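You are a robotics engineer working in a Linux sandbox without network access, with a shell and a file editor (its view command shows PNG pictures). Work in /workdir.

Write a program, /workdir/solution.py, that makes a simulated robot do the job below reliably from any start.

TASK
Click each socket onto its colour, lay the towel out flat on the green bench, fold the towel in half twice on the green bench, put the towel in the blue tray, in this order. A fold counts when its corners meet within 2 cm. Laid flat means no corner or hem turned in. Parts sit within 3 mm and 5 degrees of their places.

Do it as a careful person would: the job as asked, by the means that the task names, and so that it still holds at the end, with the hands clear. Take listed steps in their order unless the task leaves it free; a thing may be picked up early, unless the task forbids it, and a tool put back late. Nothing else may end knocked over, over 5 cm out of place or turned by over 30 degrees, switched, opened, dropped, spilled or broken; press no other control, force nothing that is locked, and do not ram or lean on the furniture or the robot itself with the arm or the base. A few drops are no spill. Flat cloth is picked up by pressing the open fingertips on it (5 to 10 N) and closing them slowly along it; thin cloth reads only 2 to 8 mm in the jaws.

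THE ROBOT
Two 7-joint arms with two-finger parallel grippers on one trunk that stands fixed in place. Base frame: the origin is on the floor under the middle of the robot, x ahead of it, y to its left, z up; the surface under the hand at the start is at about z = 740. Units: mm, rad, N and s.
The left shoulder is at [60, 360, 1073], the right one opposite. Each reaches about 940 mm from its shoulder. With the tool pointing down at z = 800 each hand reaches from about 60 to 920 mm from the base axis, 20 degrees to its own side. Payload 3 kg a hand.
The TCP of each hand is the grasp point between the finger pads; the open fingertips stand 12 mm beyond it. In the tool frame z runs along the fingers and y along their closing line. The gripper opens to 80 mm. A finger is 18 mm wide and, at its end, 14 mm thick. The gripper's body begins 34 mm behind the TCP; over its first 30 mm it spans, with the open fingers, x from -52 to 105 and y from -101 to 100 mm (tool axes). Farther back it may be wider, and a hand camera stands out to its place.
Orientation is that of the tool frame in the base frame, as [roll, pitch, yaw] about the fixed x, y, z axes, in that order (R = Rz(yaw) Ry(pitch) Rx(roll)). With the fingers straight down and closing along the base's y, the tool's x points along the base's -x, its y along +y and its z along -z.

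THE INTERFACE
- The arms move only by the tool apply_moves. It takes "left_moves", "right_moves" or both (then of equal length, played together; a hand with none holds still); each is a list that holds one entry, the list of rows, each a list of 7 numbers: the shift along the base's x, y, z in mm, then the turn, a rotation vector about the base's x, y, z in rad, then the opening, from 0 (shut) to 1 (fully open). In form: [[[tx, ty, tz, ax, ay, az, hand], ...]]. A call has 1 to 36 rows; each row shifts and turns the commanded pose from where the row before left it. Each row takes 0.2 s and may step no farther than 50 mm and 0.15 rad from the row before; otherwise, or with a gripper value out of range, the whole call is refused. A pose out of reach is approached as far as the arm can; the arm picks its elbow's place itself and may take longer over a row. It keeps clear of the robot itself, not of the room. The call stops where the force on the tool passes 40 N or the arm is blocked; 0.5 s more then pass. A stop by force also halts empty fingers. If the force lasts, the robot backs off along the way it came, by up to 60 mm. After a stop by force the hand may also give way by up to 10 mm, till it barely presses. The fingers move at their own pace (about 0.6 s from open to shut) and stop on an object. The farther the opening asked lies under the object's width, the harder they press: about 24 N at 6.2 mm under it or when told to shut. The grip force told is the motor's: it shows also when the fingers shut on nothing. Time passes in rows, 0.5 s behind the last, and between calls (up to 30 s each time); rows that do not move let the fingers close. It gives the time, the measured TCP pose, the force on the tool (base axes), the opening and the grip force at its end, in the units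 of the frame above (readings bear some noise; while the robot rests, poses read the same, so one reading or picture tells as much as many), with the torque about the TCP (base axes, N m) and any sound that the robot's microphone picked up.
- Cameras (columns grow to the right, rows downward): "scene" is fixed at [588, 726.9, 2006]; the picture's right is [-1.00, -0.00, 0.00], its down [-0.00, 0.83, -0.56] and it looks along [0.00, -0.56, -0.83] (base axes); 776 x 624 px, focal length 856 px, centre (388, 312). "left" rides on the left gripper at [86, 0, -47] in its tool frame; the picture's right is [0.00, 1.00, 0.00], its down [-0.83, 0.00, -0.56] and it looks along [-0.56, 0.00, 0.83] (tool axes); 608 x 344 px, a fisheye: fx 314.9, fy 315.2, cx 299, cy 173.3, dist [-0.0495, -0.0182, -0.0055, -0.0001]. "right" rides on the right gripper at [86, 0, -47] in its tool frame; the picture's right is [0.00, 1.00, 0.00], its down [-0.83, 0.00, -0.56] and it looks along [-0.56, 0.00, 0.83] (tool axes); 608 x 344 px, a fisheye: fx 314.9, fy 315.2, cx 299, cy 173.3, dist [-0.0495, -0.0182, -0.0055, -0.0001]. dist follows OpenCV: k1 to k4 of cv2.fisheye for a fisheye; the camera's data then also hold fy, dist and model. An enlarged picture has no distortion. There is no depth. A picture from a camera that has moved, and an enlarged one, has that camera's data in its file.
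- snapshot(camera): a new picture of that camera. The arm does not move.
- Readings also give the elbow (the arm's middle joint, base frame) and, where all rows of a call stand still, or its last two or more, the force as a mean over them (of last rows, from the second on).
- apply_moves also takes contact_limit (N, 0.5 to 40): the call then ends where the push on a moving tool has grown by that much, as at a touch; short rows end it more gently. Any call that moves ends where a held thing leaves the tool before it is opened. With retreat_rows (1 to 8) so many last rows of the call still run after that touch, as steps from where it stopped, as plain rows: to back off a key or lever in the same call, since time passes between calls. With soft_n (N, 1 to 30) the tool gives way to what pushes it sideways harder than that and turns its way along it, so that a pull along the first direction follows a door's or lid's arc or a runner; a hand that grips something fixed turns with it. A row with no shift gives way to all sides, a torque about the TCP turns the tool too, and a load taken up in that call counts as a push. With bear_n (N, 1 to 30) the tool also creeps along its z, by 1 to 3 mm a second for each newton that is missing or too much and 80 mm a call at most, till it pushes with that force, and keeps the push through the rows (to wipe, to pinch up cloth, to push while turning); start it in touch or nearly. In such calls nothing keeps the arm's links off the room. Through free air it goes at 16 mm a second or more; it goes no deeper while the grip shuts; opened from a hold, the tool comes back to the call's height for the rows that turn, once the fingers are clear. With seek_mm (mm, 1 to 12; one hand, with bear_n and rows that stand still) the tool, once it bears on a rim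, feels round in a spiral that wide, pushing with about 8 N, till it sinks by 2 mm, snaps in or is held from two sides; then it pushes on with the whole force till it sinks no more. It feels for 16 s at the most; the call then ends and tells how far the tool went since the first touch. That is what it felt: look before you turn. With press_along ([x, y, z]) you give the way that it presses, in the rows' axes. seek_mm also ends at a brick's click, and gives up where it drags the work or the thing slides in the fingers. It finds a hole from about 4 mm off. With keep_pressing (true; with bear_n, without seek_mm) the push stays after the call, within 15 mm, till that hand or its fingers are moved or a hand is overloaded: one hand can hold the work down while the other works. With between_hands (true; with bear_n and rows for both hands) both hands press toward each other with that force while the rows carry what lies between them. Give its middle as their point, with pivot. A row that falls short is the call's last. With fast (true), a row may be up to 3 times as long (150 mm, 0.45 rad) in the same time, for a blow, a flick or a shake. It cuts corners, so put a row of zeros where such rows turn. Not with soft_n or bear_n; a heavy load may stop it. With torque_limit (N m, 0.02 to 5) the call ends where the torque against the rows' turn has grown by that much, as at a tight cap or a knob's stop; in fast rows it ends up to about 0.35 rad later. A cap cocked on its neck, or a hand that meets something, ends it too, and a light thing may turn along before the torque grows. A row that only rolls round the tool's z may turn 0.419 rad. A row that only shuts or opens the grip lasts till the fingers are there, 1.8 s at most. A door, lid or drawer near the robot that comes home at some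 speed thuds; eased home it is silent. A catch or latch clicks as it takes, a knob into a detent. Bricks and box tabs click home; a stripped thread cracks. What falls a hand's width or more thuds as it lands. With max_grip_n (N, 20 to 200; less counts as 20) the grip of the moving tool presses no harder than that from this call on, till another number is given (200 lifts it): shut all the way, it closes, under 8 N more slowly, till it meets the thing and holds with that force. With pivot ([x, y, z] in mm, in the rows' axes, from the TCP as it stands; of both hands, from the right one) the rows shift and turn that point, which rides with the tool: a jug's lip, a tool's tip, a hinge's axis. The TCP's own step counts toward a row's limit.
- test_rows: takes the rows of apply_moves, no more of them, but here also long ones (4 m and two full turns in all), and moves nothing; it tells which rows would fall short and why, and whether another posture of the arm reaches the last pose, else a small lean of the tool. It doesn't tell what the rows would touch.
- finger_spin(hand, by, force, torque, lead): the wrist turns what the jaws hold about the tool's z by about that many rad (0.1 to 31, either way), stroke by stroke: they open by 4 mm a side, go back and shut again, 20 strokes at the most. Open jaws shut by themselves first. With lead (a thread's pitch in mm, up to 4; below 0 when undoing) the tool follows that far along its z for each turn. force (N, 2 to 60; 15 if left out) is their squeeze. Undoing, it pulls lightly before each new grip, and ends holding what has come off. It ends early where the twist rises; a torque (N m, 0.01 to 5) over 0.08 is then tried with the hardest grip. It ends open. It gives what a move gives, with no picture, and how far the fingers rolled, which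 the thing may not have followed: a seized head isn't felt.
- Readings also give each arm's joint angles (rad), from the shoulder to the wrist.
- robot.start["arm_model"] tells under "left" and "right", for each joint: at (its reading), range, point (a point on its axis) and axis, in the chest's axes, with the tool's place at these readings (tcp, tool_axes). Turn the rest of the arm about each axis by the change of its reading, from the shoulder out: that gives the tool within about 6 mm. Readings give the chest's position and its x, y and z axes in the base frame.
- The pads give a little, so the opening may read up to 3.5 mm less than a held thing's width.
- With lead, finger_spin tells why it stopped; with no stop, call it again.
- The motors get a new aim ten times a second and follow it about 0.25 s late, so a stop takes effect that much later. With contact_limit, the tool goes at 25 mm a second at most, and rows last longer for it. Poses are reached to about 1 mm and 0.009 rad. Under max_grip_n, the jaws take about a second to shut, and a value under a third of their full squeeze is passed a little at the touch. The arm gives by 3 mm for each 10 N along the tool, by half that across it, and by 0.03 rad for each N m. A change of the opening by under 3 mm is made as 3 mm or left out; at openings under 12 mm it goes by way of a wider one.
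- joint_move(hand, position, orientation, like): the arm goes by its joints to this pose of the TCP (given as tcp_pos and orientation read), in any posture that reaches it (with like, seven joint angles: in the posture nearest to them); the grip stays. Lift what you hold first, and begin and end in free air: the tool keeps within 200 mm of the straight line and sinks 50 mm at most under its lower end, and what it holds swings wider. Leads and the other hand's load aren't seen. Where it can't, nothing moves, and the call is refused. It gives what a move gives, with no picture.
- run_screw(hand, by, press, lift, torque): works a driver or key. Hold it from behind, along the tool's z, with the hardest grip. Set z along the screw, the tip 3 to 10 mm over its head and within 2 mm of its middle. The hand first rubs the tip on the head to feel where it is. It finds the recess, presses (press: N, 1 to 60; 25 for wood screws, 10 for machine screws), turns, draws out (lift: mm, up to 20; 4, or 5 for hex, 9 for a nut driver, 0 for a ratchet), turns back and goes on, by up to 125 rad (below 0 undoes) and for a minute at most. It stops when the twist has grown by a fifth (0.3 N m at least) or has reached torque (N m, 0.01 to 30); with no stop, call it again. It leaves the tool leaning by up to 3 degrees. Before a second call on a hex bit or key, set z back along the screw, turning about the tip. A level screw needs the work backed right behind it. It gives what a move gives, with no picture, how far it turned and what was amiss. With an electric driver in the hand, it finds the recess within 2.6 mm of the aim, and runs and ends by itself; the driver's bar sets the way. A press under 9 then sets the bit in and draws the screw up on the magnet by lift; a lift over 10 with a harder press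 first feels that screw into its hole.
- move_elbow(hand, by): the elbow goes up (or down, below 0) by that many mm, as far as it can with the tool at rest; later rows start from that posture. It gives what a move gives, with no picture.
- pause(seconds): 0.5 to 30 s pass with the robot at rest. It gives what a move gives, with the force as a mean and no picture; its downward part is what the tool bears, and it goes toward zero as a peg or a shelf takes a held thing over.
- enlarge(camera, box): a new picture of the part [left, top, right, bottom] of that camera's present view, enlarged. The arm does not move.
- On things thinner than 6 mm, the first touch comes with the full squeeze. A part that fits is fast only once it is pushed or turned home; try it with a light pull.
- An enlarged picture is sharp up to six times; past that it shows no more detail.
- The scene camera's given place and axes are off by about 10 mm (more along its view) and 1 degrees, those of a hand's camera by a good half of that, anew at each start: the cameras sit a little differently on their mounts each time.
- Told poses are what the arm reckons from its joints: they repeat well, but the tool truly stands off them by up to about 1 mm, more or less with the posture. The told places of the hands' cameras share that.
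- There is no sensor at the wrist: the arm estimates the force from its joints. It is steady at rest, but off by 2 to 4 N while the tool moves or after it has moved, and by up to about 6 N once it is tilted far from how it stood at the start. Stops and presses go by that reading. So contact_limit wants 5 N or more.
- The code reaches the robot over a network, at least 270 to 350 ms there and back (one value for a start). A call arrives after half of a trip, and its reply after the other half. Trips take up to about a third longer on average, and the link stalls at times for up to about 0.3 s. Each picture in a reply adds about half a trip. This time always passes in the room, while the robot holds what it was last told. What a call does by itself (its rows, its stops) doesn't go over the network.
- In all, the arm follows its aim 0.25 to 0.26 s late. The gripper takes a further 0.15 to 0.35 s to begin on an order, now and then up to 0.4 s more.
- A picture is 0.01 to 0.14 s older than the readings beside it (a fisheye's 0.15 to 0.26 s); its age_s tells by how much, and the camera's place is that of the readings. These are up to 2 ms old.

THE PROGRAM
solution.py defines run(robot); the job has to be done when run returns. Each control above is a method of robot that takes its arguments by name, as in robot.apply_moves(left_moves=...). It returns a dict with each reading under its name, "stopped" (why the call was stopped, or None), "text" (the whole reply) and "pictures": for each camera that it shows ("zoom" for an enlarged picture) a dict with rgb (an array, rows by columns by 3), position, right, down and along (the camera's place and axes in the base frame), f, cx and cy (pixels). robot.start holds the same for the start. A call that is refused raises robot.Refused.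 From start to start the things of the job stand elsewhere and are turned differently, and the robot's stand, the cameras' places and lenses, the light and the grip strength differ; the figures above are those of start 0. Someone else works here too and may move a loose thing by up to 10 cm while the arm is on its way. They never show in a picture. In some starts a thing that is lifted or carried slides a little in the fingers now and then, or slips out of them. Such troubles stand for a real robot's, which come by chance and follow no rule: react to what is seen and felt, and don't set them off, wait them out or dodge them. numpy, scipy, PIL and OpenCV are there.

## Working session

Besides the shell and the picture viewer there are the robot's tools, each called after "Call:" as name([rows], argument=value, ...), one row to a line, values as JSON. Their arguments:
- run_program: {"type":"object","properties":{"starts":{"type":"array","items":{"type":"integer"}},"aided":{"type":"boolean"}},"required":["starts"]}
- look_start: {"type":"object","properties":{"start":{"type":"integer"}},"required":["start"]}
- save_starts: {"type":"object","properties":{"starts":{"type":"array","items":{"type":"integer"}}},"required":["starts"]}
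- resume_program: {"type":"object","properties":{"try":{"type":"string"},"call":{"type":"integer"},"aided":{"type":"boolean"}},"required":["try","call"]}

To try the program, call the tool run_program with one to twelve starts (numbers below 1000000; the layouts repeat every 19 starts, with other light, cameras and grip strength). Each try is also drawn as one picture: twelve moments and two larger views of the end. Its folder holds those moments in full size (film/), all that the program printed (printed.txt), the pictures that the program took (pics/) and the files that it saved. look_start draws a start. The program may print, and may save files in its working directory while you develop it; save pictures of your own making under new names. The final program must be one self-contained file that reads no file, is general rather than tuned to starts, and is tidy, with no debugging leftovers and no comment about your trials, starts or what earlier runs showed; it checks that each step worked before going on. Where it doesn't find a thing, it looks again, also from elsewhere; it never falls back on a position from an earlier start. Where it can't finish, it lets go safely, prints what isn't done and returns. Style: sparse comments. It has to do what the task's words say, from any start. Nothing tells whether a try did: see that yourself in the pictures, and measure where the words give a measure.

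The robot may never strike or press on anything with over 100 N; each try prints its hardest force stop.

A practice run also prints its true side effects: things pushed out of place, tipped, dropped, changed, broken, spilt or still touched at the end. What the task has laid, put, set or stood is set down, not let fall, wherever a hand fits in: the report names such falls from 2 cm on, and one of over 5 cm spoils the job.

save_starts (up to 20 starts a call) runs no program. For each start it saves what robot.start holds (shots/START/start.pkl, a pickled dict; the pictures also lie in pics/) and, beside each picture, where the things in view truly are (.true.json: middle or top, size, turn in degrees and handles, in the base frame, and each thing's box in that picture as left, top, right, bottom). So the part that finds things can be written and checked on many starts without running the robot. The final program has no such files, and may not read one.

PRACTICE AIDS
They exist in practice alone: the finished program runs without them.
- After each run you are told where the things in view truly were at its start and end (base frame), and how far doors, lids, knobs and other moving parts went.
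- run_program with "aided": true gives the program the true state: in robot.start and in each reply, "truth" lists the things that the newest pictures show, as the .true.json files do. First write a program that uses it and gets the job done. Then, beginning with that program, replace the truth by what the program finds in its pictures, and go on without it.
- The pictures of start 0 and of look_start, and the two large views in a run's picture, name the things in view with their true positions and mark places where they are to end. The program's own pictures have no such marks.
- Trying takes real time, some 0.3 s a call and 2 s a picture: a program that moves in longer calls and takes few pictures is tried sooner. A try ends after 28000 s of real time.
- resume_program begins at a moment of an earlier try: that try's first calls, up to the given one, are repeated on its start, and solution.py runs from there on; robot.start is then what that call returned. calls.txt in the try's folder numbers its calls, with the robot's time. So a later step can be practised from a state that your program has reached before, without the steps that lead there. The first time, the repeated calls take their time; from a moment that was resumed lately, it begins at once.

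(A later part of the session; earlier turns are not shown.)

```bash
cd /workdir; cat src/60_socket_job.py
```

```text
# ---------------------------------------------------------------- clicking the sockets on

GRIP_HEIGHT = 22.0
CARRY = PAD_LEVEL + LENGTH + 40
PRESS = 27.0
FEW_STANCES = ((0, 0.1, 330), (0, 0, 160), (-0.9, -0.2, 240), (-1.7, 0.3, 180), (-1.4, 0.1, 350))
MANY_STANCES = ((0, 0, 360), (0.7, 0.5, 260), (0.8, 0, 135), (0, 0, 135), (-0.8, 0, 135), (-1.6, 0, 135),
                (-2.3, 0, 135), (-1.57, 0.55, 260), (-1.2, 0, 360))


class SocketJob:
    def __init__(self, arms):
        self.arms = arms
        self.hand = self.main_hand = self.rail = self.board = None
        self.loose, self.seated, self.perched = {}, set(), set()
        self.mistaken = []

    def run(self):
        self.calibrate()
        tries = np.zeros(8)
        for _ in range(20):
            try:
                self.survey()
                if len(self.seated) == 8:
                    return
                for colour in sorted(self.perched):
                    self.press_home(colour)
                while self.loose:
                    colour = min(self.loose, key=lambda c: (tries[c] + 2 * (not self.loose[c].stands), -self.rail.seat(c)[0]))
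                    tries[colour] += 1
                    if tries[colour] > 14:
                        raise Trouble("a socket will not go on")
                    self.handle(self.loose[colour])
            except Trouble as trouble:
                note("TROUBLE", trouble)
                self.let_go()
        self.survey()
        if len(self.seated) < 8:
            raise Trouble("sockets not clicked on: " + ", ".join(COLOURS[c] for c in range(8) if c not in self.seated))

    # -- looking

    def find_rail(self):
        arms = self.arms
        for ahead, aside in ((0, 0), (220, 0), (100, 200), (100, -150)):
            arms.move({h: [(at(arms.tcp(h), max(arms.tcp(h)[2], BENCH + 150)),),
                           (at((430 + ahead, (280 + aside) * SIDE[h]), BENCH + 360), tool(0, 0.35), 80)] for h in HANDS})
            views = [arms.look(h, at(arms.tcp(h) + [90, 0, 0], BENCH), 300) for h in HANDS]
            self.rail, pads = spot_rail(views, Grid([200, -750], [1100, 750], 3.0), np.radians(np.arange(0, 360, 2.0)))
            note("spotted", self.rail.p, pads)
            if pads > 3.8:
                self.hand = self.main_hand = self.main_hand or ("left" if self.rail.p[1] > -100 else "right")
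                self.find_board(views)
                return
        raise Trouble("the socket rail was not found")

    def find_board(self, views):
        grid = Grid(self.rail.p - 420, self.rail.p + 420, 3.0)
        evidence = seen = 0
        for view in views:
            rgb, free = view.flatten(grid, BOARD)
            hue, sat, val = hue_sat_val(rgb)
            wood = ramp(np.abs(hue - 38), 16, 10) * ramp(sat, 0.28, 0.36)
            evidence += (np.maximum(ramp(sat, 0.24, 0.17), wood) * ramp(val, 0.2, 0.3) - bench_likeness(rgb)) * free
            seen += free
        evidence = evidence / np.maximum(seen, 1) * ~grid.paint(self.rail.outline(3))
        self.board, score = grid.find_rectangle(evidence, np.array([170.0, 90.0]), np.radians(np.arange(-45, 46, 1.5)))
        note("board", self.board.middle, self.board.angle * 57.3, score)

    def views_of(self, hand, point, stances, breadth=0.6, offsets=((0, 0, 0),)):
        """Pictures of a place from several (yaw, pitch, distance) stances."""
        views = []
        for yaw, pitch, distance in stances:
            p, axes = self.arms.viewpoint(hand, point, yaw * SIDE[hand], pitch, distance)
            here = self.arms.tcp(hand)
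            self.arms.move({hand: [(at(here, max(here[2], CARRY)),), (at(p, max(p[2], CARRY)), axes), (p,)]})
            views += [self.arms.look(hand, point + offset, breadth * distance) for offset in offsets]
        return views

    def calibrate(self):
        """Works out how the hand cameras truly sit, from pictures of the rail; it has to lie still meanwhile."""
        arms = self.arms
        for _ in range(3):
            arms.mounts.update({hand: np.zeros(6) for hand in HANDS})
            self.find_rail()
            views = []
            for hand in sorted(HANDS, key=lambda h: h == self.hand):
                arms.park(other_hand(hand))
                views += self.views_of(hand, self.rail.p, MANY_STANCES if hand == self.hand else FEW_STANCES)
            self.rail, agree = fit_rail(views, self.rail, [30, 30, 10, 0.3, 0.3, 0.3], (4, 4, 2, 1, 1), arms.mounts)
            if self.rail.up[2] > 0.9997 and abs(self.rail.p[2] - PAD_LEVEL) < 5:
                self.rail.p[2] = PAD_LEVEL
                self.rail, agree = fit_rail(views, self.rail, [30, 30, 0.02, 0.3, 0.3, 0.3], (2, 1, 1), arms.mounts)
            worst = min(rail_match([view], [self.rail])[0] for view in views)
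            note("rail", self.rail.p, self.rail.up * 57.3, agree, *[arms.mounts[h] * [1, 1, 1, 57, 57, 57] for h in HANDS], worst)
            if agree > 1500 and worst > 0.35:
                return
        if agree < 1000:
            raise Trouble("the cameras could not be checked against the rail")

    def on_stud(self, colour, height=0.0):
        return Socket(colour, self.rail.seat(colour) + height * self.rail.up, self.rail.up)

    def track_rail(self, views, afresh=False, held=None):
        """Fits the rail to pictures, leaving out what the sockets hide; tells whether it is plainly there.

        Afresh, it may lie anywhere near and at another tilt; otherwise it has only slid a little.
        """
        rail = self.rail
        if afresh:
            grid = Grid(rail.p - 320, rail.p + 320, 2.0)
            seen, _ = spot_rail(views, grid, heading(rail.axes[:, 0]) + np.radians(np.arange(-60, 61)))
            rails = [rail, match_rail(views, rail, 6, False), match_rail(views, seen, 15, True)]
            rail = rails[(rail_match(views, rails) + [0.06, 0.04, 0]).argmax()]
        saved = [view.free.copy() for view in views]
        for view in views:
            for socket in [Socket(c, rail.seat(c), rail.up) for c in self.seated | self.perched] + ([held] if held else []):
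                view.hide(socket.hull(1.5))
        if afresh:
            rail, agree = fit_rail(views, rail, [9, 9, 3, 0.2, 0.2, 0.1], (3, 3, 2, 1))
            if rail.up[2] > 0.9997 and abs(rail.p[2] - PAD_LEVEL) < 3:
                level = Rail(at(rail.p, PAD_LEVEL), rot([0, 0, heading(rail.axes[:, 0])]))
                rail, agree = fit_rail(views, level, [9, 9, 0.02, 1e-4, 1e-4, 0.1], (2, 1))
        else:
            rail, agree = fit_rail(views, match_rail(views, rail, 8, False), [5, 5, 0.02, 1e-4, 1e-4, 0.01], (3, 1.5, 1))
        match = rail_match(views, [rail])[0]
        for view, free in zip(views, saved):
            view.free = free
        note("track", rail.p - self.rail.p, rail.up * 57.3, agree, match)
        if agree > 14 * len(views) and match > 0.55:
            self.rail = rail
            return True
        return False

    def survey(self):
        """Finds the rail, the board and every socket afresh."""
        self.use(self.main_hand)
        for turn in (0, 0.3, -0.3):
            middle = at((2 * self.board.middle + self.rail.p[:2]) / 3 + [0, 30 * SIDE[self.hand]], BOARD)
            stances = [(yaw + turn, 0.05, 350) for yaw in (0, -0.8, -1.57)]
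            views = self.views_of(self.hand, middle, stances, 0.47, ((-105, 0, 0), (105, 0, 0)))
            if self.track_rail(views, afresh=True):
                break
            self.find_rail()
            self.arms.park(other_hand(self.hand))
        else:
            raise Trouble("the socket rail was lost")
        self.arms.straighten(self.hand)
        self.find_board(views)
        self.loose, self.seated, self.perched = {}, set(), set()
        for colour in range(8):
            self.judge(views, colour)
        self.find_loose(views, Grid(middle - 330, middle + 330, 1.5))
        for offset in ((0, 250), (250, 100), (0, -300), (250, -200), (250, 350), (-150, 0)):
            if self.missing():
                centre = middle + [offset[0], offset[1] * SIDE[self.hand], 0]
                views = self.views_of(self.hand, centre, ((0, 0, 350), (-0.9, 0, 350)), 0.47, ((-105, 0, 0), (105, 0, 0)))
                self.find_loose(views, Grid(centre - 280, centre + 280, 1.5))
        if self.missing():
            views = self.views_of(self.hand, self.rail.p, stances, 0.3, ((-85, 0, 0), (85, 0, 0)))
            self.hide_fitted(views)
            for colour in self.missing():
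                self.pick_likeliest(views, colour, self.rail.place([[x, 0, 0] for x in range(-150, 151, 30)]), on_rail=True)

    def missing(self):
        return sorted(set(range(8)) - self.seated - self.perched - set(self.loose))

    def judge(self, views, colour):
        """Notes whether a socket is clicked on its stud, only perched on it, or not there."""
        middles = np.array([self.on_stud(colour, h).middle for h in np.arange(-4, 13, 0.5)])
        socket = best_socket(views, colour, middles, self.rail.up[None], 0.5)
        height = (socket.foot - self.rail.seat(colour)) @ self.rail.up
        note("judge", COLOURS[colour], height, socket.score)
        self.seated.discard(colour)
        self.perched.discard(colour)
        if socket.score > LIKELY:
            (self.seated if height < 2.2 else self.perched).add(colour)

    def hide_fitted(self, views):
        for view in views:
            for colour in self.seated | self.perched:
                view.hide(self.on_stud(colour).hull(1))
            view.fields.clear()

    def find_loose(self, views, grid):
        for view in views:
            view.hide(self.rail.hull())
        self.hide_fitted(views)
        for colour in self.missing():
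            allowed = ~grid.paint(self.rail.outline(3))
            for socket in self.loose.values():
                allowed &= np.linalg.norm(grid.xy - socket.middle[:2], axis=2) > 20
            peaks = [grid.peaks(hint * allowed, 7, 25) for hint in socket_hints(views, grid, colour)]
            self.pick_likeliest(views, colour, [xy for rank in zip_longest(*peaks) for xy in rank if xy is not None])

    def pick_likeliest(self, views, colour, spots, on_rail=False):
        """Notes the best match round these spots; places that have proved wrong count for less."""
        best = Socket(colour, np.zeros(3), UP)
        for rank, xy in enumerate(spots):
            if best.score < (CERTAIN if rank < 4 or on_rail else LIKELY + 0.1):
                socket = socket_near(views, colour, xy, [xy[2]] if on_rail else self.grounds(xy))
                doubts = sum(s.colour == colour and norm(s.middle - socket.middle) < 25 for s in self.mistaken)
                socket.score -= 0.08 * (not socket.stands) + 0.1 * min(doubts, 2)
                best = max(best, socket, key=lambda s: s.score)
        note("found", COLOURS[colour], best.foot, best.axis, best.score, on_rail)
        if best.score > LIKELY:
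            self.loose[colour] = best

    def grounds(self, xy):
        outside = self.board.outside(xy)
        return [BOARD] * int(outside < 20) + [BENCH] * int(outside > -20)

    # -- planning

    def obstacles(self, without):
        board = Grid(self.board.middle - 200, self.board.middle + 200, 5.0).points(BOARD).reshape(-1, 3)
        rail = self.rail.place([[x, y, 0 if y else STUD_HEIGHT] for x in np.linspace(-1, 1, 67) * RAIL[0]
                                for y in (-RAIL[1], -12, 0, 12, RAIL[1])])
        sockets = [s for s in self.loose.values() if s.colour != without] + [self.on_stud(c) for c in self.seated | self.perched]
        rims = [np.linspace(s.hull()[::2], s.hull()[1::2], 5).reshape(-1, 3) for s in sockets]
        return np.concatenate([board[self.board.outside(board) < 0] - 2.5 * UP, rail] + rims)

    def grasps(self, hand, socket, others, to_stand):
        """Poses in which to take a socket, the most direct first: so as to stand it up, or else to lay it elsewhere."""
        options = []
        if abs(socket.axis[2]) > 0.7:
            if socket.stands != to_stand:
                return []
            pitches = (0, 0.3, -0.3, 0.55, -0.55) if socket.stands else (-0.6,)
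            for yaw, pitch, higher in product(np.arange(-np.pi, np.pi, 0.15), pitches, (0, 4)):
                cost = 0.6 * abs(wrap(yaw + 0.3 * SIDE[hand])) + 0.3 * higher + 8 * abs(pitch) + 2 * (pitch != 0)
                options.append((cost, socket.middle + (GRIP_HEIGHT - LENGTH / 2 + higher) * UP, tool(yaw, pitch)))
        else:
            slanted = ((-0.6, 20, np.pi), (0.87, 27, 0), (-0.45, 22, np.pi), (0.75, 27, 0))
            steep = product((0, 0.3, -0.3), (16, 8, 24), (0, np.pi))
            for (pitch, along, turn), higher in product(slanted if to_stand else steep, (0, 2)):
                p = socket.foot + along * socket.axis + (max((17.0 if pitch else 14.5) - socket.radius, 0) + higher) * UP
                options.append((len(options) * (1 if to_stand else 0.2), p, tool(heading(socket.axis) + turn, pitch)))
        rated = []
        for cost, p, axes in options:
            room = clearance(p, axes, 2 * socket.radius + 10, others[np.linalg.norm(others - p, axis=1) < 150])
            if room > 0 and wrist_angle(hand, p, lean_and_yaw(hand, p, axes)[3])[1] < 2.95:
                rated.append((cost + 2 * max(5 - room, 0), p, axes))
        return [option[1:] for option in sorted(rated, key=lambda option: option[0])]

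    def use(self, hand):
        if hand != self.hand:
            self.arms.park(self.hand)
            self.hand = hand

    def choose_grasp(self, socket):
        """The best grasp in reach; the other hand steps in where the main one has none."""
        others = self.obstacles(socket.colour)
        for to_stand, hand in product((True, False), (self.main_hand, other_hand(self.main_hand))):
            tested = []
            for p, axes in self.grasps(hand, socket, others, to_stand):
                if (len(tested) < 30 and all(norm(rotvec(axes @ other.T)) > 0.1 + 0.15 * socket.stands for other in tested)
                        and in_reach(hand, p, axes, -35)):
                    tested.append(axes)
                    self.use(hand)
                    if self.arms.reaches(hand, *self.approach(p, axes), (p,), (p - at(12 * way(bearing(hand, p)), 0),)):
                        return p, axes, to_stand
        raise Trouble(f"no way to take the {COLOURS[socket.colour]} socket")

    def approach(self, p, axes, opening=None):
        hover = p - 45 * axes[:, 2]
        high = max(hover[2], CARRY + 10)
        here = self.arms.tcp(self.hand)
        return (at(here, max(here[2], high)),), (at(hover, high), axes, opening), (hover,)

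    # -- handling

    def handle(self, socket):
        p, axes, to_stand = self.choose_grasp(socket)
        arms, hand = self.arms, self.hand
        note("##", COLOURS[socket.colour], p, lean_and_yaw(hand, p, axes), hand, to_stand)
        opening = 2 * socket.radius + 10
        arms.go(hand, *self.approach(p, axes, opening + 20))
        view = arms.look(hand, socket.middle, 45)
        seen = refine_socket([view], socket, 5)
        note("close", seen.middle - socket.middle, seen.axis, seen.score)
        if seen.score < LIKELY:
            self.mistaken.append(socket)
            raise Trouble("the socket is not where it was")
        axes = rot(turn_between(socket.axis, seen.axis)) @ axes
        p = p + seen.middle - socket.middle
        arms.go(hand, (p - 28 * axes[:, 2], axes, opening + 4), step=20)
        if arms.move({hand: [(p - 20 * axes[:, 2], None, opening), (p,)]}, step=5, contact_limit=9):
            raise Trouble("the fingers met something")
        arms.grip([hand], [0] * 3)
        if abs(arms.width(hand) - 2 * socket.radius + 0.5) > 3:
            raise Trouble("the socket is not in the fingers")
        del self.loose[socket.colour]
        p, axes = arms.pose(hand)
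        held = Socket(socket.colour, (seen.foot - p) @ axes * [1, 0, 1], seen.axis @ axes)
        arms.go(hand, (p + 12 * UP,), (at(p, CARRY + 10),), step=30)
        if held.axis[2] < -0.97 and hand == self.main_hand:
            self.click_on(held)
        else:
            self.set_down(held, to_stand)

    def in_hand(self, held):
        """Looks how the held socket (given in the tool's frame) now sits in the fingers."""
        p, axes = self.arms.pose(self.hand)
        view = self.arms.look(self.hand, p + axes @ held.middle, 32)
        best = Socket(held.colour, p + axes @ held.foot, axes @ held.axis)
        for slide, turn, sharpness in ((1.5, 0.1, 0.7), (0.5, 0.035, 0.3)):
            steps = np.array([best.axis * along + np.cross(best.axis, axes[:, 1]) * aside
                              for along in range(-6, 7) for aside in (-1, 0, 1)]) * slide
            turns = np.array([rot(axes[:, 1] * k * turn) @ best.axis for k in range(-4, 5)])
            best = best_socket([view], held.colour, best.middle + steps, turns, sharpness)
        seen = Socket(held.colour, (best.foot - p) @ axes, best.axis @ axes, best.score)
        note("in hand", held.foot, seen.foot, seen.axis, seen.score)
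        shifted = norm(seen.foot - held.foot) > 2.5 or norm(seen.axis - held.axis) > 0.09
        return seen if shifted and seen.score > LIKELY else held

    def pose_for(self, held, foot, axis, yaw):
        """The tool pose that puts the held socket's foot at a place, with its axis along the given one."""
        axes = rot(turn_between(UP, axis)) @ tool(yaw) @ rot(turn_between(held.axis, -UP))
        return foot - axes @ held.foot, axes

    def click_on(self, held):
        arms, hand, colour = self.arms, self.hand, held.colour

        def above(height):
            return self.pose_for(held, self.on_stud(colour, height).foot, self.rail.up, self.rail_yaw())

        def offset():
            return (arms.tcp(hand) - above(0)[0]) @ self.rail.axes

        def find_stud():
            p, axes = arms.pose(hand)
            view = arms.look(hand, self.rail.seat(colour) - 15 * at(way(self.rail_yaw()), 0), 75)
            return self.track_rail([view], held=Socket(colour, p + axes @ held.foot, axes @ held.axis))

        for attempt in range(5):
            if norm(offset()[:2]) > 10:
                arms.go(hand, (at(above(50)[0], max(above(50)[0][2], CARRY + 10)), above(0)[1]), above(26))
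            else:
                arms.go(hand, above(32), above(26), step=15)
            held = self.in_hand(held)
            if held.axis[2] > -0.96 or held.foot[2] < 16:
                break
            if not find_stud():
                self.refind_rail()
                continue
            for height in (6, 4.5, 3, 2):
                arms.move({hand: above(STUD_HEIGHT + height)}, step=10)
                if norm(offset()[:2]) < 0.45:
                    break
            arms.move({hand: above(-1)}, step=2, contact_limit=7)
            snapped = self.snapped()
            note("touch at", offset())
            for seek in ({}, {"seek_mm": 4.0}, {})[attempt > 0:]:
                if not snapped:
                    arms.grip([hand], [0] * (2 if seek else 4), bear_n=PRESS if seek or offset()[2] < 8.7 else 14,
                              press_along=[float(x) for x in -self.rail.up], **seek)
                    snapped = self.snapped()
                    note("pressed to", offset(), seek, snapped)
            if offset()[2] < -2:
                arms.move({hand: (arms.tcp(hand) - offset()[2] * self.rail.up,)}, step=3)
            if not snapped:
                find_stud()
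                held = self.in_hand(held)
                note("pressed at", offset())
            if snapped or norm(offset()[:2]) < 2.5 and offset()[2] < 6.5:
                self.release(held, arms.tcp(hand) + 45 * self.rail.up)
                self.check_seat(colour)
                if colour in self.perched:
                    self.press_home(colour)
                if colour not in self.seated:
                    raise Trouble("the socket is not on its stud")
                return
        arms.rise(hand, CARRY + 10)
        self.set_down(held, True)

    def rail_yaw(self):
        return wrap(2 * heading(self.rail.axes[:, 0])) / 2

    def snapped(self):
        return any(sound in str(self.arms.now.get("heard")) for sound in ("snap", "click"))

    def refind_rail(self):
        views = self.views_of(self.hand, self.rail.p, ((-1.57, 0.2, 340), (-0.7, 0, 340), (0, 0, 340)), 0.7)
        if self.track_rail(views, afresh=True):
            self.find_board(views)

    def release(self, held, clear):
        opening = 2 * held.radius + 12
        self.arms.grip([self.hand], [opening])
        self.arms.move({self.hand: (clear, None, opening)}, step=15)

    def check_seat(self, colour):
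        self.arms.grip([self.hand], [60])
        view = self.arms.look(self.hand, self.on_stud(colour).middle, 70)
        self.seated.add(colour)
        self.track_rail([view])
        self.judge([view], colour)

    def press_home(self, colour):
        """Pushes a perched socket down with the shut fingertips."""
        arms, hand, up = self.arms, self.hand, self.rail.up
        axes = rot(turn_between(UP, up)) @ tool(self.rail_yaw())
        top = self.rail.seat(colour) + (LENGTH + 12.5) * up
        arms.go(hand, *self.approach(top + 15 * up, axes, 4), (top + 15 * up,))
        arms.move({hand: (top - 2 * up,)}, step=2, contact_limit=6)
        arms.grip([hand], [4] * 8, bear_n=30)
        arms.go(hand, (top + 12 * up,), (top + 25 * up,), step=4)
        self.check_seat(colour)

    def free_places(self, held, to_stand):
        """Where and how turned the held socket can be set down with room to take it again, the handiest first."""
        others = self.obstacles(held.colour)
        tall = others[others[:, 2] > BOARD]
        main, side = self.main_hand, SIDE[self.main_hand]
        best = self.rail.p[:2] + [0, 110 * side]
        spots = Grid(self.board.middle - 200, self.board.middle + 200, 20.0).xy.reshape(-1, 2)
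        spots = spots[(self.board.outside(spots) < -28) & (np.linalg.norm(spots - [60, 360 * side], axis=1) > 340)]
        room = np.array([np.linalg.norm(tall[:, :2] - xy, axis=1).min() for xy in spots])
        spots = spots[np.argsort(np.linalg.norm(spots - best, axis=1) + 10 * np.maximum(55 - room, 0))]

        def suits(place, yaw):
            return (np.linalg.norm(tall - place.middle, axis=1).min() > held.radius + 16
                    and clearance(*self.pose_for(held, place.foot, place.axis, yaw), 2 * held.radius + 14, tall) > 6
                    and (to_stand or any(in_reach(main, *pose, 20) for pose in self.grasps(main, place, others, True)[:2])))

        yaws = [-0.8, -1.57, 0, -2.3, 0.8, 1.57, -3.1] if held.axis[0] < 0 else [0, -1.57, 1.57, -0.8, 0.8, -2.3, -3.1]
        for yaw in np.array(yaws) * SIDE[self.hand]:
            axis = UP if to_stand else at(-np.sign(held.axis[0]) * way(yaw), 0)
            places = (Socket(held.colour, at(xy, BOARD + (LENGTH / 2 if to_stand else held.radius)) - LENGTH / 2 * axis, axis)
                      for xy in spots)
            yield from ((place, yaw) for place in islice((place for place in places if suits(place, yaw)), 0, 12, 4))

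    def set_down(self, held, to_stand):
        arms, hand = self.arms, self.hand
        for place, yaw in self.free_places(held, to_stand):
            p, axes = self.pose_for(held, place.foot, place.axis, yaw)
            if arms.reaches(hand, (at(p, CARRY + 25), axes), (p,), (p - 45 * axes[:, 2],)):
                break
        else:
            raise Trouble("no room to set a socket down")
        arms.go(hand, (at(arms.tcp(hand), CARRY + 25),), (at(p, CARRY + 25), axes))
        arms.go(hand, (p + 25 * UP, axes), (p + 12 * UP,), step=20)
        arms.move({hand: (p - 14 * UP,)}, step=2, contact_limit=5)
        note("set down", arms.tcp(hand) - p)
        self.release(held, arms.tcp(hand) - 40 * axes[:, 2] + 10 * UP)
        arms.grip([hand], [80])
        self.use(self.main_hand)
        views = self.views_of(self.hand, place.middle, ((0, 0, 210), (-1.2, 0, 210)), 0.3)
        socket = socket_near(views, held.colour, place.middle, [BOARD])
        note("stands", socket.foot, socket.axis, socket.score)
        if socket.score < LIKELY:
            raise Trouble("the socket did not stay where it was set")
        self.loose[held.colour] = socket

    def let_go(self):
        """Gets the hand empty and clear after a mishap."""
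        arms, hand = self.arms, self.hand
        p, axes = arms.pose(hand)
        if arms.opening[hand] < 1 and arms.width(hand) > 8:
            arms.move({hand: (at(p, max(p[2] - 20, BENCH + 60)),)}, step=10, contact_limit=6)
            arms.move({hand: (at(p, BENCH + 12),)}, step=3, contact_limit=6)
        arms.grip([hand], [min(max(arms.opening[hand], arms.width(hand) + 10), 80)])
        arms.move({hand: (arms.tcp(hand) - 35 * axes[:, 2],)}, step=15)
        arms.rise(hand, CARRY + 30)
        arms.grip([hand], [80])
```

```bash
cd /workdir; cat src/50_arms.py; cat dev/x25.py dev/xt.py dev/hooks.py
```

```text
# ---------------------------------------------------------------- the arms

def bearing(hand, p):
    return heading([p[0] - 60, p[1] - 360 * SIDE[hand]])


def wrist_angle(hand, p, yaw):
    """The yaw as the wrist would turn to it, and how far that is from the middle of its range."""
    middle = bearing(hand, p) - 0.785 * SIDE[hand]
    return middle + wrap(yaw - middle), abs(wrap(yaw - middle))


def lean_and_yaw(hand, p, axes):
    lean = turn_between(-UP, axes[:, 2])
    return np.r_[lean, wrist_angle(hand, p, heading(-(rot(-lean) @ axes)[:, 0]))[0]]


def skeleton(hand, p, axes):
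    """Balls (x, y, z, radius) that stand for an arm with its elbow up, and how far its wrist is from its shoulder."""
    shoulder = np.array([60.0, 360 * SIDE[hand], 1073])
    flange = p - 207 * axes[:, 2]
    wrist = flange + 88 * unit(np.cross(axes[:, 2], np.cross(shoulder - flange, axes[:, 2])))
    span = norm(wrist - shoulder)
    along = np.clip((span ** 2 + 327 ** 2 - 393 ** 2) / (2 * span), -327, 327)
    frame = frame_along(wrist - shoulder, UP)
    elbow = shoulder + frame @ [np.sqrt(327 ** 2 - along ** 2), 0, along]
    limbs = ((p + axes @ [0, -75, -65], p + axes @ [0, 75, -65], 32), (p, p + axes @ [85, 0, -80], 30),
             (p - 130 * axes[:, 2], p - 230 * axes[:, 2], 55), (flange, wrist, 62), (wrist, elbow, 72), (elbow, shoulder, 70))
    return np.concatenate([np.c_[np.linspace(a, b, 8), [radius] * 8] for a, b, radius in limbs]), span


def in_reach(hand, p, axes, margin=0.0):
    return 228 + margin < skeleton(hand, p, axes)[1] < 703 - margin


def eased(hand, p, axes):
    """The pose, leaned as little as will do, so that the wrist is neither too far from the shoulder nor too near."""
    hinge = at(across(way(bearing(hand, p))), 0)
    for lean in sorted(np.arange(-0.7, 0.71, 0.05), key=abs):
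        if 245 < skeleton(hand, p, rot(lean * hinge) @ axes)[1] < 690:
            return p, rot(lean * hinge) @ axes
    return p, axes


def arms_apart(poses):
    """The least distance between the arms at these poses."""
    a, b = (skeleton(hand, *poses[hand][:2])[0] for hand in HANDS)
    return (np.linalg.norm(a[:, None, :3] - b[:, :3], axis=2) - a[:, 3:] - b[:, 3]).min()


def clearance(p, axes, opening, obstacles):
    """The least distance of the gripper from the bench and from a cloud of points."""
    gap = opening / 2
    boxes = np.array([[[-9, gap, -20], [9, gap + 15, 12.5]], [[-13, gap, -34], [13, gap + 30, -17]],
                      [[-24, 0, -150], [24, 102, -34]], [[-52, 0, -150], [-24, 50, -49]],
                      [[24, 0, -150], [96, 30, -50]], [[24, 0, -150], [106, 30, -62]]])
    local = (obstacles - p) @ axes
    local[:, 1] = np.abs(local[:, 1])
    outside = np.maximum(np.maximum(boxes[:, :1] - local, local - boxes[:, 1:]), 0)
    corners = np.concatenate([box_corners(low * [1, 0, 1] - high * [0, 1, 0], high) for low, high in boxes])
    return min(np.linalg.norm(outside, axis=2).min(initial=99), (p + corners @ axes.T)[:, 2].min() - BENCH + 3)


class Arms:
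    """Both arms and the cameras. A goal is (position, axes, opening in mm); None or nothing keeps what is."""

    def __init__(self, robot):
        self.robot, self.now = robot, robot.start
        self.opening = {hand: min(80.0, self.width(hand)) for hand in HANDS}
        self.mounts = {camera: np.zeros(6) for camera in ("scene",) + HANDS}
        self.eyes = {}
        for hand in HANDS:
            p, axes = self.pose(hand)
            eye, eye_axes = camera_pose(robot.start["pictures"][hand])
            self.eyes[hand] = (axes.T @ (eye - p), axes.T @ eye_axes)

    def pose(self, hand):
        return self.tcp(hand), Rotation.from_euler("xyz", self.now[hand + "_orientation"]).as_matrix()

    def tcp(self, hand):
        return np.array(self.now[hand + "_tcp_pos"], float)

    def width(self, hand):
        return self.now[hand + "_gripper_width"]

    def plan(self, goals, step):
        goals = {hand: g if isinstance(g, list) else [g] for hand, g in goals.items()}
        state = {hand: (*self.pose(hand), self.opening[hand]) for hand in goals}
        rows = {hand: [] for hand in goals}
        for legs in zip(*goals.values()):
            spans, count = {}, 1
            for hand, leg in zip(goals, legs):
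                old = state[hand]
                new = state[hand] = tuple(o if n is None else n for o, n in zip(old, (*leg, None, None, None)))
                a, b = lean_and_yaw(hand, *old[:2]), lean_and_yaw(hand, *new[:2])
                spans[hand] = (new[0] - old[0], a, b)
                count = max(count, norm(new[0] - old[0]) / step, (norm(b[:3] - a[:3]) + abs(b[3] - a[3])) / 0.14)
            count = int(np.ceil(count))
            for hand, (shift, a, b) in spans.items():
                turns = [rot(q[:3]) @ tool(q[3]) for q in np.linspace(a, b, count + 1)]
                rows[hand] += [[*shift / count, *rotvec(s @ r.T), state[hand][2] / 80] for r, s in zip(turns, turns[1:])]
        return rows

    def play(self, rows, **options):
        """Plays the rows; gives the reason if they were stopped."""
        for first in range(0, len(next(iter(rows.values()))), 36):
            part = {hand: [[float(x) for x in row] for row in r[first:first + 36]] for hand, r in rows.items()}
            self.now = self.robot.apply_moves(**{hand + "_moves": [r] for hand, r in part.items()}, **options)
            self.opening.update({hand: 80 * r[-1][6] for hand, r in part.items()})
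            if self.now["stopped"]:
                return self.now["stopped"]
        return None

    def move(self, goals, step=45.0, **options):
        return self.play(self.plan(goals, step), **options)

    def go(self, hand, *goals, step=45.0):
        """A move of one hand that has to arrive."""
        self.travel({hand: list(goals)}, step)

    def travel(self, goals, step=45.0):
        ends = {hand: [goal[0] for goal in legs if goal[0] is not None][-1] for hand, legs in goals.items()}
        for _ in range(2):
            stopped = self.move(goals, step)
            miss = max(norm(self.tcp(hand) - end) for hand, end in ends.items())
            if stopped or miss < 3 or miss > 20:
                break
            goals = {hand: (end,) for hand, end in ends.items()}
        if stopped or miss > 6:
            raise Trouble(f"a hand did not get through: {stopped or 'out of reach'}")

    def grip(self, hands, openings, **options):
        return self.play({hand: [[0] * 6 + [o / 80] for o in openings] for hand in hands}, **options)

    def wait(self, seconds):
        self.now = self.robot.pause(seconds=seconds)

    def reaches(self, hand, *goals):
        """Whether the last goal is in reach by way of the others."""
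        steps = np.array(self.plan({hand: list(goals)}, 45.0)[hand])
        rows = []
        for part in np.array_split(steps, min(len(steps), 36)):
            turn = np.linalg.multi_dot([np.eye(3)] + [rot(row[3:6]) for row in part[::-1]])
            rows.append([float(x) for x in (*part[:, :3].sum(0), *rotvec(turn), 1)])
        try:
            return "would fall short" not in self.robot.test_rows(**{hand + "_moves": [rows]})["text"]
        except self.robot.Refused:
            return False

    def rise(self, hand, z):
        if self.tcp(hand)[2] < z:
            self.move({hand: (at(self.tcp(hand), z),)})

    def park(self, *hands):
        """Takes hands up and aside, out of each other's way."""
        self.move({hand: [(at(self.tcp(hand), max(self.tcp(hand)[2], BENCH + 150)),),
                          (at((400, 560 * SIDE[hand]), BENCH + 330), tool(), 80)] for hand in hands})

    def straighten(self, hand):
        """Brings an arm whose elbow has wandered back to the upright posture; the hand has to be in free air."""
        p, axes = self.pose(hand)
        joints, side, aim = self.now[hand + "_joint angles"], SIDE[hand], bearing(hand, p)
        elbow = skeleton(hand, p, axes)[0][39, :3]
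        if norm(elbow - self.now[hand + "_elbow"]) < 60 and abs(joints[2]) < 1.2:
            return
        lean = np.arctan2((elbow[:2] - [60, 360 * side]) @ way(aim), elbow[2] - 1073) - 0.255
        like = [-side * aim, lean, 0, joints[3], 0, np.pi - lean - joints[3], side * (lean_and_yaw(hand, p, axes)[3] - aim)]
        try:
            self.now = self.robot.joint_move(hand=hand, position=p.tolist(), orientation=self.now[hand + "_orientation"],
                                             like=[float(q) for q in like])
        except self.robot.Refused as refused:
            note("REFUSED", refused)
            self.now = self.robot.move_elbow(hand=hand, by=300)
        note("straightened", hand, np.array(joints), np.array(self.now[hand + "_joint angles"]), norm(elbow - self.now[hand + "_elbow"]))

    def viewpoint(self, hand, point, yaw, pitch, distance):
        """The pose from which the hand's camera looks straight at a point."""
        axes = tool(yaw, pitch)
        eye, eye_axes = self.eyes[hand]
        return point - axes @ (eye + distance * eye_axes[:, 2]), axes

    def look(self, camera, point, radius):
        """An enlarged picture of a ball round a point, with the fingers marked as hiding what is behind them."""
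        picture = self.robot.start["pictures"][camera]
        eye, eye_axes = camera_pose(picture)
        if camera in HANDS:
            p, axes = self.pose(camera)
            eye, eye_axes = p + axes @ self.eyes[camera][0], axes @ self.eyes[camera][1]
        q = (point - eye) @ eye_axes
        off = np.arctan2(norm(q[:2]), q[2])
        off = off * (1 + picture["dist"][0] * off ** 2) if camera in HANDS else np.tan(off)
        size = np.array(picture["rgb"].shape[1::-1])
        half = picture["f"] * np.arctan2(radius, norm(q))
        middle = np.clip([picture["cx"], picture["cy"]] + picture["f"] * off * unit(q[:2]), 10, size - 10)
        box = np.r_[np.maximum(middle - half, 0), np.minimum(middle + half, size)]
        reply = self.robot.enlarge(camera=camera, box=[int(b) for b in box])
        view = View(reply["pictures"]["zoom"], camera, self.mounts[camera])
        if camera in HANDS:
            gap, margin = self.width(camera) / 2, 0.5 if self.mounts[camera].any() else 6.0
            finger = np.r_[box_corners([-9 - margin, gap - margin, -20], [9 + margin, gap + 15 + margin, 12 + margin]),
                           box_corners([-14, gap + 10, -40], [14, gap + 36, -34])]
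            for side in (1, -1):
                view.hide(p + finger * [1, side, 1] @ axes.T)
        return view


HARD_CAP=1560; CAP=1300
class TimeUp(Exception): pass
_spread=TowelJob.spread
def _spread2(self,*a):
    if self.arms.now['clock']>CAP: raise TimeUp
    return _spread(self,*a)
TowelJob.spread=_spread2
_check=TowelJob.check_in_tray
def near_views(job,xy):
    arms=job.arms
    for yaw in (3.0,-1.7):
        p,axes=arms.viewpoint('right',at(xy,CLOTH+7),yaw,-0.1,160)
        arms.move({'right':[(at(arms.tcp('right'),BENCH+130),),(at(p,BENCH+130),axes,80),(p,)]}); arms.look('right',at(xy,CLOTH+7),55)
    arms.rise('right',BENCH+150)
def _check2(self):
    try: _check(self)
    finally:
        C=np.array(towel_truth(self)['own_corners'])
        if np.ptp(C,axis=0).max()<70: near_views(self,C.mean(0)[:2])
TowelJob.check_in_tray=_check2
def run(robot):
    global TENT,SCOOP
    k=int(round(robot.start['left_tcp_pos'][0]*10))
    TENT,SCOOP=(60,68)[k&1],(56,66)[k>>1&1]; note('VARIANT',TENT,SCOOP)
    arms=Arms(robot); sj=SocketJob(arms)
    try: sj.run(); note('SOCKETS done',arms.now['clock'])
    except Trouble as e: note('SOCKETS FAILED',e); sj.use(sj.main_hand)
    job=TowelJob(arms,sj.rail,sj.board)
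    try: job.run()
    except Trouble as e: note('FAILED',e)
    except TimeUp: note('TIME UP'); return
    job.return_tray(); arms.park(*HANDS); arms.look('scene',at(job.tray.place.middle,BENCH),250); note('END',truth(job))
def towel_truth(job):
    t=[t for t in (job.arms.robot.truth or []) if t['name']=='towel']
    return t[0] if t else None
def truth(job,towel=None):
    t=towel_truth(job)
    if not t: return ''
    C=np.array(t['own_corners']); D=np.linalg.norm(C[:,None]-C,axis=2)
    return 'open %.2f z %s d %s'%(t['lies_open'],(C[:,2]-740).astype(int).tolist(),[int(D[i,j]) for i,j in ((0,1),(1,2),(2,3),(3,0),(0,2),(1,3))])
def label(job,tip):
    t=towel_truth(job)
    if not t: return ''
    d=np.linalg.norm(np.array(t['own_corners'])[:,:2]-tip.xy,axis=1); return '%d:%d'%(d.argmin(),d.min())
STYLES=((15,15,1.571,40),(13,13,-0.785,44))
def STYLE(job,towel):
    return STYLES[int(job.variant%2)] if towel.share>0.45 else STYLES[1]


# ======== development hooks
import pickle as _pk, time as _time, traceback as _tb
_LOG = open('log.txt', 'w'); _N = [0, 0]; _T0 = _time.time()
def _fmt(x):
    if isinstance(x, np.ndarray): return str(np.round(x.astype(float), 2 if np.abs(x).max(initial=0) < 4 else 1).tolist()).replace(' ', '')
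    if isinstance(x, (float, np.floating)): return '%.2f' % x
    if isinstance(x, (list, tuple)): return '(' + ' '.join(_fmt(y) for y in x) + ')'
    return str(x)
def note(*a): print(*[_fmt(x) for x in a], file=_LOG, flush=True)
class _Spy:
    def __init__(s, r): s._r = r; s.start = r.start; s.Refused = r.Refused; s.truth = r.start.get('truth'); s.pic = None
    def __getattr__(s, name):
        def call(**kw):
            out = getattr(s._r, name)(**kw); _N[0] += 1
            if out.get('clock',0)>globals().get('HARD_CAP',1e9): raise KeyboardInterrupt('HARD CAP')
            if out.get('truth'): s.truth = out['truth']
            if name == 'enlarge': s.pic = out['pictures']['zoom']
            elif name == 'test_rows': note('  #%d test' % _N[0], out['text'][:260].replace('\n', ' '))
            else:
                hs = [h for h in HANDS if h + '_moves' in kw or kw.get('hand') == h] or HANDS
                note('  #%d t=%.0f' % (_N[0], out['clock']), name if name != 'apply_moves' else len(kw[hs[0] + '_moves'][0]), {k: v for k, v in kw.items() if 'moves' not in k} or '',
                     *[(h[0], np.array(out[h + '_tcp_pos']), np.round(out[h + '_wrist_force']).astype(int).tolist(), out[h + '_gripper_width'], round(out[h + '_grip_force'])) for h in hs],
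                     (out['stopped'] or '')[:150], out.get('heard', '') or '',
                     *['| ' + l[:300] for l in out['text'].split('\n') if l.strip() and not l.startswith(('clock', 'left_', 'right_', 'chest', 'left joints', 'right joints', 'stopped', 'heard', 'truth'))][:3])
            return out
        return call
_look = Arms.look
def _look2(self, camera, point, radius):
    import sys
    v = _look(self, camera, point, radius); _N[1] += 1; v.name = 'v%03d_%s' % (_N[1], sys._getframe(1).f_code.co_name.strip('<>'))
    pic = dict(self.robot.pic); pic['rgb'] = cv2.imencode('.png', pic['rgb'])[1]
    _pk.dump(dict(pic=pic, camera=camera, mount=self.mounts[camera].copy(), free=np.packbits(v.free > 0.5), truth=self.robot.truth,
                  now={k: x for k, x in self.now.items() if k not in ('pictures', 'arm_model')}), open(v.name + '.pkl', 'wb'))
    note('  #%d %s %s' % (_N[0], v.name, camera))
    return v
Arms.look = _look2
_run = run
def run(robot):
    try: _run(_Spy(robot))
    except KeyboardInterrupt: note('HARD CAP')
    except Exception: note(_tb.format_exc()); print(_tb.format_exc()[-400:])
    note('real time', _time.time() - _T0)
```

```bash
cd /workdir; ls runs | grep '^057'; grep -v '^  #' runs/057_start383/*log.txt 2>/dev/null | head -150 || ls runs/057_start383
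```

```text
057_start380
057_start381
057_start383
057_start393
057_start396
057_start398
057_start401
057_start405
057_start409
057_start410
057_start413
057_start416
VARIANT 60 56
spotted [467.0,111.0,766.0] 4.66
board [467.0,171.0] 0.00 0.57
rail [464.5,111.2,765.9] [-0.0,0.7,57.3] 2561 [0.54,0.33,4.0,0.34,-0.13,-0.1] [-2.62,-0.62,-3.58,0.42,-0.56,-0.04] 0.55
track [0.75,-0.32,0.01] [-0.0,0.0,57.3] 1257 0.81
board [465.3,167.9] 0.00 0.60
judge pink 2.50 0.11
judge red 3.00 0.09
judge orange 2.00 0.08
judge yellow -2.00 0.10
judge green -2.50 0.07
judge blue 7.50 0.08
judge purple 9.00 0.08
judge white -0.50 0.06
found pink [504.2,253.1,752.0] [0.0,0.0,1.0] 0.61 False
found red [570.2,193.1,752.0] [0.0,0.0,1.0] 0.74 False
found orange [289.2,202.7,748.7] [-0.92,0.38,0.0] 0.53 False
found yellow [442.4,226.8,752.0] [0.0,0.0,1.0] 0.51 False
found green [480.2,219.1,752.0] [0.0,0.0,1.0] 0.21 False
found blue [409.2,183.6,752.0] [0.0,0.0,1.0] 0.46 False
found purple [310.7,252.6,752.0] [0.0,0.0,1.0] 0.41 False
found white [372.9,242.8,752.0] [0.0,0.0,1.0] 0.67 False
found green [481.2,218.6,752.0] [0.0,0.0,1.0] 0.33 False
## white [372.9,242.8,774.0] [0.0,-0.0,0.0,-0.29] left True
close [0.25,0.25,0.0] [0.0,0.0,1.0] 0.52
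in hand [-0.4,-0.0,22.0] [0.1,0.0,22.0] [-0.0,-0.0,-1.0] 0.38
track [-1.11,-0.55,-0.0] [-0.0,0.0,57.3] 88 0.83
touch at [0.5,0.2,8.7]
pressed to [1.1,0.85,-0.72] {} True
track [0.16,-0.35,-0.0] [-0.0,0.0,57.3] 60 0.88
judge white 0.50 0.56
## purple [310.7,252.6,774.0] [0.0,-0.0,0.0,-0.29] left True
close [0.75,-0.5,0.0] [0.0,0.0,1.0] 0.53
in hand [-0.7,0.0,22.1] [-2.7,-0.0,21.6] [0.04,-0.0,-1.0] 0.22
track [1.26,-0.74,0.01] [-0.0,0.0,57.3] 92 0.91
touch at [0.6,1.0,7.4]
pressed to [0.75,0.73,0.57] {} True
track [0.01,0.09,0.0] [-0.0,0.0,57.3] 59 0.92
judge purple 2.00 0.57
## blue [409.2,183.6,774.0] [0.0,-0.0,0.0,-0.29] left True
close [1.5,-0.75,0.0] [0.0,0.0,1.0] 0.46
in hand [-0.3,0.0,21.5] [0.7,-0.0,20.0] [0.0,-0.0,-1.0] 0.29
track [-0.08,-0.1,0.0] [-0.0,0.0,57.3] 75 0.93
touch at [0.9,0.3,9.0]
pressed to [1.24,0.77,3.97] {} False
pressed to [1.64,0.77,0.47] {'seek_mm': 4.0} True
track [0.24,-0.11,0.01] [-0.0,0.0,57.3] 80 0.93
judge blue 2.00 0.60
## green [481.2,218.6,774.0] [0.0,-0.0,0.0,0.01] left True
close [0.0,-1.0,0.0] [0.0,0.0,1.0] 0.33
TROUBLE a hand did not get through: stopped in row 4 (left hand): the held thing left the tool; the commanded pose is now the measured one
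track [-0.18,0.71,0.06] [-0.0,0.0,57.3] 997 0.83
straightened left [-0.49,-0.39,0.71,2.58,0.26,0.89,-1.56] [0.18,-0.3,0.04,2.59,-0.06,0.87,-1.31] 3.37
board [465.6,169.8] 0.00 0.60
judge pink 2.50 0.11
judge red 3.00 0.07
judge orange 3.00 0.08
judge yellow -2.50 0.09
judge green -2.00 0.08
judge blue 0.00 0.68
judge purple 0.50 0.62
judge white 0.50 0.55
found pink [504.7,252.3,752.0] [0.0,0.0,1.0] 0.62 False
found red [570.7,192.3,752.0] [0.0,0.0,1.0] 0.73 False
found orange [289.2,202.1,748.7] [-0.92,0.38,0.0] 0.52 False
found yellow [442.7,226.3,752.0] [0.0,0.0,1.0] 0.57 False
found green [480.9,214.8,752.0] [0.0,0.0,1.0] 0.23 False
## yellow [442.7,226.3,774.0] [0.0,-0.0,0.0,-0.29] left True
close [-0.5,0.75,0.0] [0.0,0.0,1.0] 0.56
in hand [-0.1,0.0,22.5] [-0.1,-0.0,22.5] [0.0,-0.0,-1.0] 0.41
track [-1.0,0.35,-0.0] [-0.0,0.0,57.3] 118 0.79
touch at [0.3,0.5,8.4]
pressed to [0.75,1.05,-0.29] {} True
track [0.31,0.27,0.0] [-0.0,0.0,57.3] 170 0.88
judge yellow 0.50 0.60
## red [570.7,192.3,774.0] [0.0,-0.0,0.0,-0.29] left True
close [-1.25,0.5,0.0] [0.0,0.0,1.0] 0.56
in hand [-0.2,0.0,22.3] [-1.6,0.0,24.3] [-0.03,-0.0,-1.0] 0.27
track [-0.17,-0.33,0.0] [-0.0,0.0,57.3] 96 0.90
touch at [-0.8,-0.3,8.9]
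pressed to [0.1,0.9,4.0] {} False
pressed to [0.27,1.03,0.41] {'seek_mm': 4.0} True
track [0.17,-0.17,0.0] [-0.0,0.0,57.3] 203 0.91
judge red 0.50 0.59
## pink [504.7,252.3,774.0] [0.0,-0.0,0.0,-0.44] left True
close [-0.5,0.25,0.0] [0.0,0.0,1.0] 0.49
in hand [-0.2,0.0,22.5] [0.4,-0.0,22.5] [-0.04,0.0,-1.0] 0.30
track [0.28,0.17,0.0] [0.0,0.0,57.3] 55 0.87
touch at [0.2,0.8,8.9]
pressed to [0.33,0.88,1.9] {} False
pressed to [0.64,1.08,0.3] {'seek_mm': 4.0} True
track [-0.15,0.0,0.0] [0.0,0.0,57.3] 183 0.88
judge pink 0.50 0.54
## green [480.9,214.8,774.0] [0.0,-0.0,0.0,-0.29] left True
close [-0.75,0.0,0.0] [0.0,0.0,1.0] 0.44
in hand [0.2,-0.0,22.2] [0.2,0.0,22.2] [0.0,0.01,-1.0] 0.28
track [-0.43,-0.5,-0.01] [0.0,0.0,57.3] 92 0.82
touch at [0.3,0.9,6.6]
pressed to [0.68,0.8,-0.3] {} True
track [0.29,-0.08,-0.0] [0.0,0.0,57.3] 113 0.84
judge green 0.50 0.60
## orange [274.4,208.3,757.0] [0.12,0.28,-0.0,-0.39] left False
close [1.0,1.25,0.0] [-0.92,0.38,0.0] 0.45
set down [-0.31,-0.07,-0.1]
stands [481.1,229.5,760.7] [-1.0,-0.03,0.0] 0.59
## orange [461.1,228.9,771.0] [0.02,-0.6,0.0,0.03] left True
close [1.5,-0.75,0.0] [-1.0,-0.03,0.0] 0.52
TROUBLE a hand did not get through: stopped in row 4 (left hand): the held thing left the tool; the commanded pose is now the measured one
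track [1.15,-0.3,-0.03] [-0.0,0.0,57.3] 704 0.84
straightened left [-0.49,-0.39,0.71,2.58,0.25,0.88,-1.56] [0.18,-0.3,0.04,2.59,-0.05,0.86,-1.32] 4.51
board [463.0,169.2] 0.00 0.60
judge pink -0.50 0.64
judge red -0.50 0.62
judge orange 2.50 0.09
judge yellow 0.00 0.60
judge green 0.50 0.66
judge blue 0.00 0.66
judge purple 0.50 0.62
judge white 0.50 0.54
found orange [468.3,230.1,760.7] [-1.0,0.1,0.0] 0.56 False
## orange [448.4,232.1,771.0] [-0.06,-0.6,0.0,-0.1] left True
close [1.0,-1.25,0.0] [-1.0,0.1,0.0] 0.53
TROUBLE a hand did not get through: stopped in row 4 (left hand): the held thing left the tool; the commanded pose is now the measured one
track [-0.01,-0.21,0.01] [-0.0,0.0,57.3] 753 0.85
straightened left [-0.52,-0.4,0.73,2.58,0.28,0.9,-1.57] [0.18,-0.3,0.03,2.59,-0.05,0.86,-1.32] 3.58
board [463.0,169.0] 0.00 0.60
judge pink 0.00 0.65
judge red -0.50 0.62
judge orange 1.50 0.08
judge yellow 0.00 0.60
judge green 0.50 0.67
judge blue 0.50 0.66
judge purple 0.50 0.62
judge white 1.00 0.56
found orange [429.9,170.4,760.7] [-0.07,-1.0,0.0] 0.33 False
## orange [428.8,154.5,768.5] [0.0,-0.0,0.0,-1.64] left False
close [-1.0,2.0,0.0] [-0.1,-1.0,0.0] 0.12
TROUBLE the socket is not where it was
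track [-0.2,0.84,-0.04] [-0.0,0.0,57.3] 646 0.83
board [462.8,169.9] 0.00 0.59
judge pink -0.50 0.66
judge red -0.50 0.62
judge orange 3.50 0.09
judge yellow -0.50 0.60
judge green 0.00 0.64
judge blue 0.00 0.65
judge purple 0.00 0.61
judge white 0.00 0.54
found orange [436.1,157.7,760.7] [-0.99,0.13,0.0] 0.45 False
TROUBLE no way to take the orange socket
```

```bash
cd /workdir; ls runs/057_start383 | head -20; ls runs/057_start383/*/ | head -20; cat dev/show.py; cat dev/lr.sh
```

```text
calls.txt
film
film.png
log.txt
pics
printed.txt
solution.py
v001_find_rail.pkl
v002_find_rail.pkl
v003_views_of.pkl
v004_views_of.pkl
v005_views_of.pkl
v006_views_of.pkl
v007_views_of.pkl
v008_views_of.pkl
v009_views_of.pkl
v010_views_of.pkl
v011_views_of.pkl
v012_views_of.pkl
v013_views_of.pkl
runs/057_start383/film/:
00_0s.png
01_52s.png
02_99s.png
03_159s.png
04_223s.png
05_352s.png
06_484s.png
07_704s.png
08_828s.png
09_1024s.png
10_1203s.png
11_1463s.png

runs/057_start383/pics/:
000_left.json
000_left.png
000_right.json
000_right.png
000_scene.json
exec(open('/workdir/dev/ld.py').read())
vs=[v for p in sys.argv[1].split(',') for v in load(p)]
ims=[]
for v in vs:
    im=np.uint8(v.img).copy()
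    if tw(v) and len(sys.argv)>4: dots(im,v.project(np.array(tw(v)['own_corners'])),(0,255,255),3)
    ims.append(im)
montage(ims,int(sys.argv[3]),int(sys.argv[2]))
#!/bin/bash
# the last n resumed tries, briefly
cd /workdir; for d in $(ls -d runs/* | tail -${1:-1}); do echo "== $d $(tail -1 $d/log.txt)"; grep -vE '^  #|^RESUMED|^real' $d/log.txt | cut -c1-${2:-200}; done; date
```

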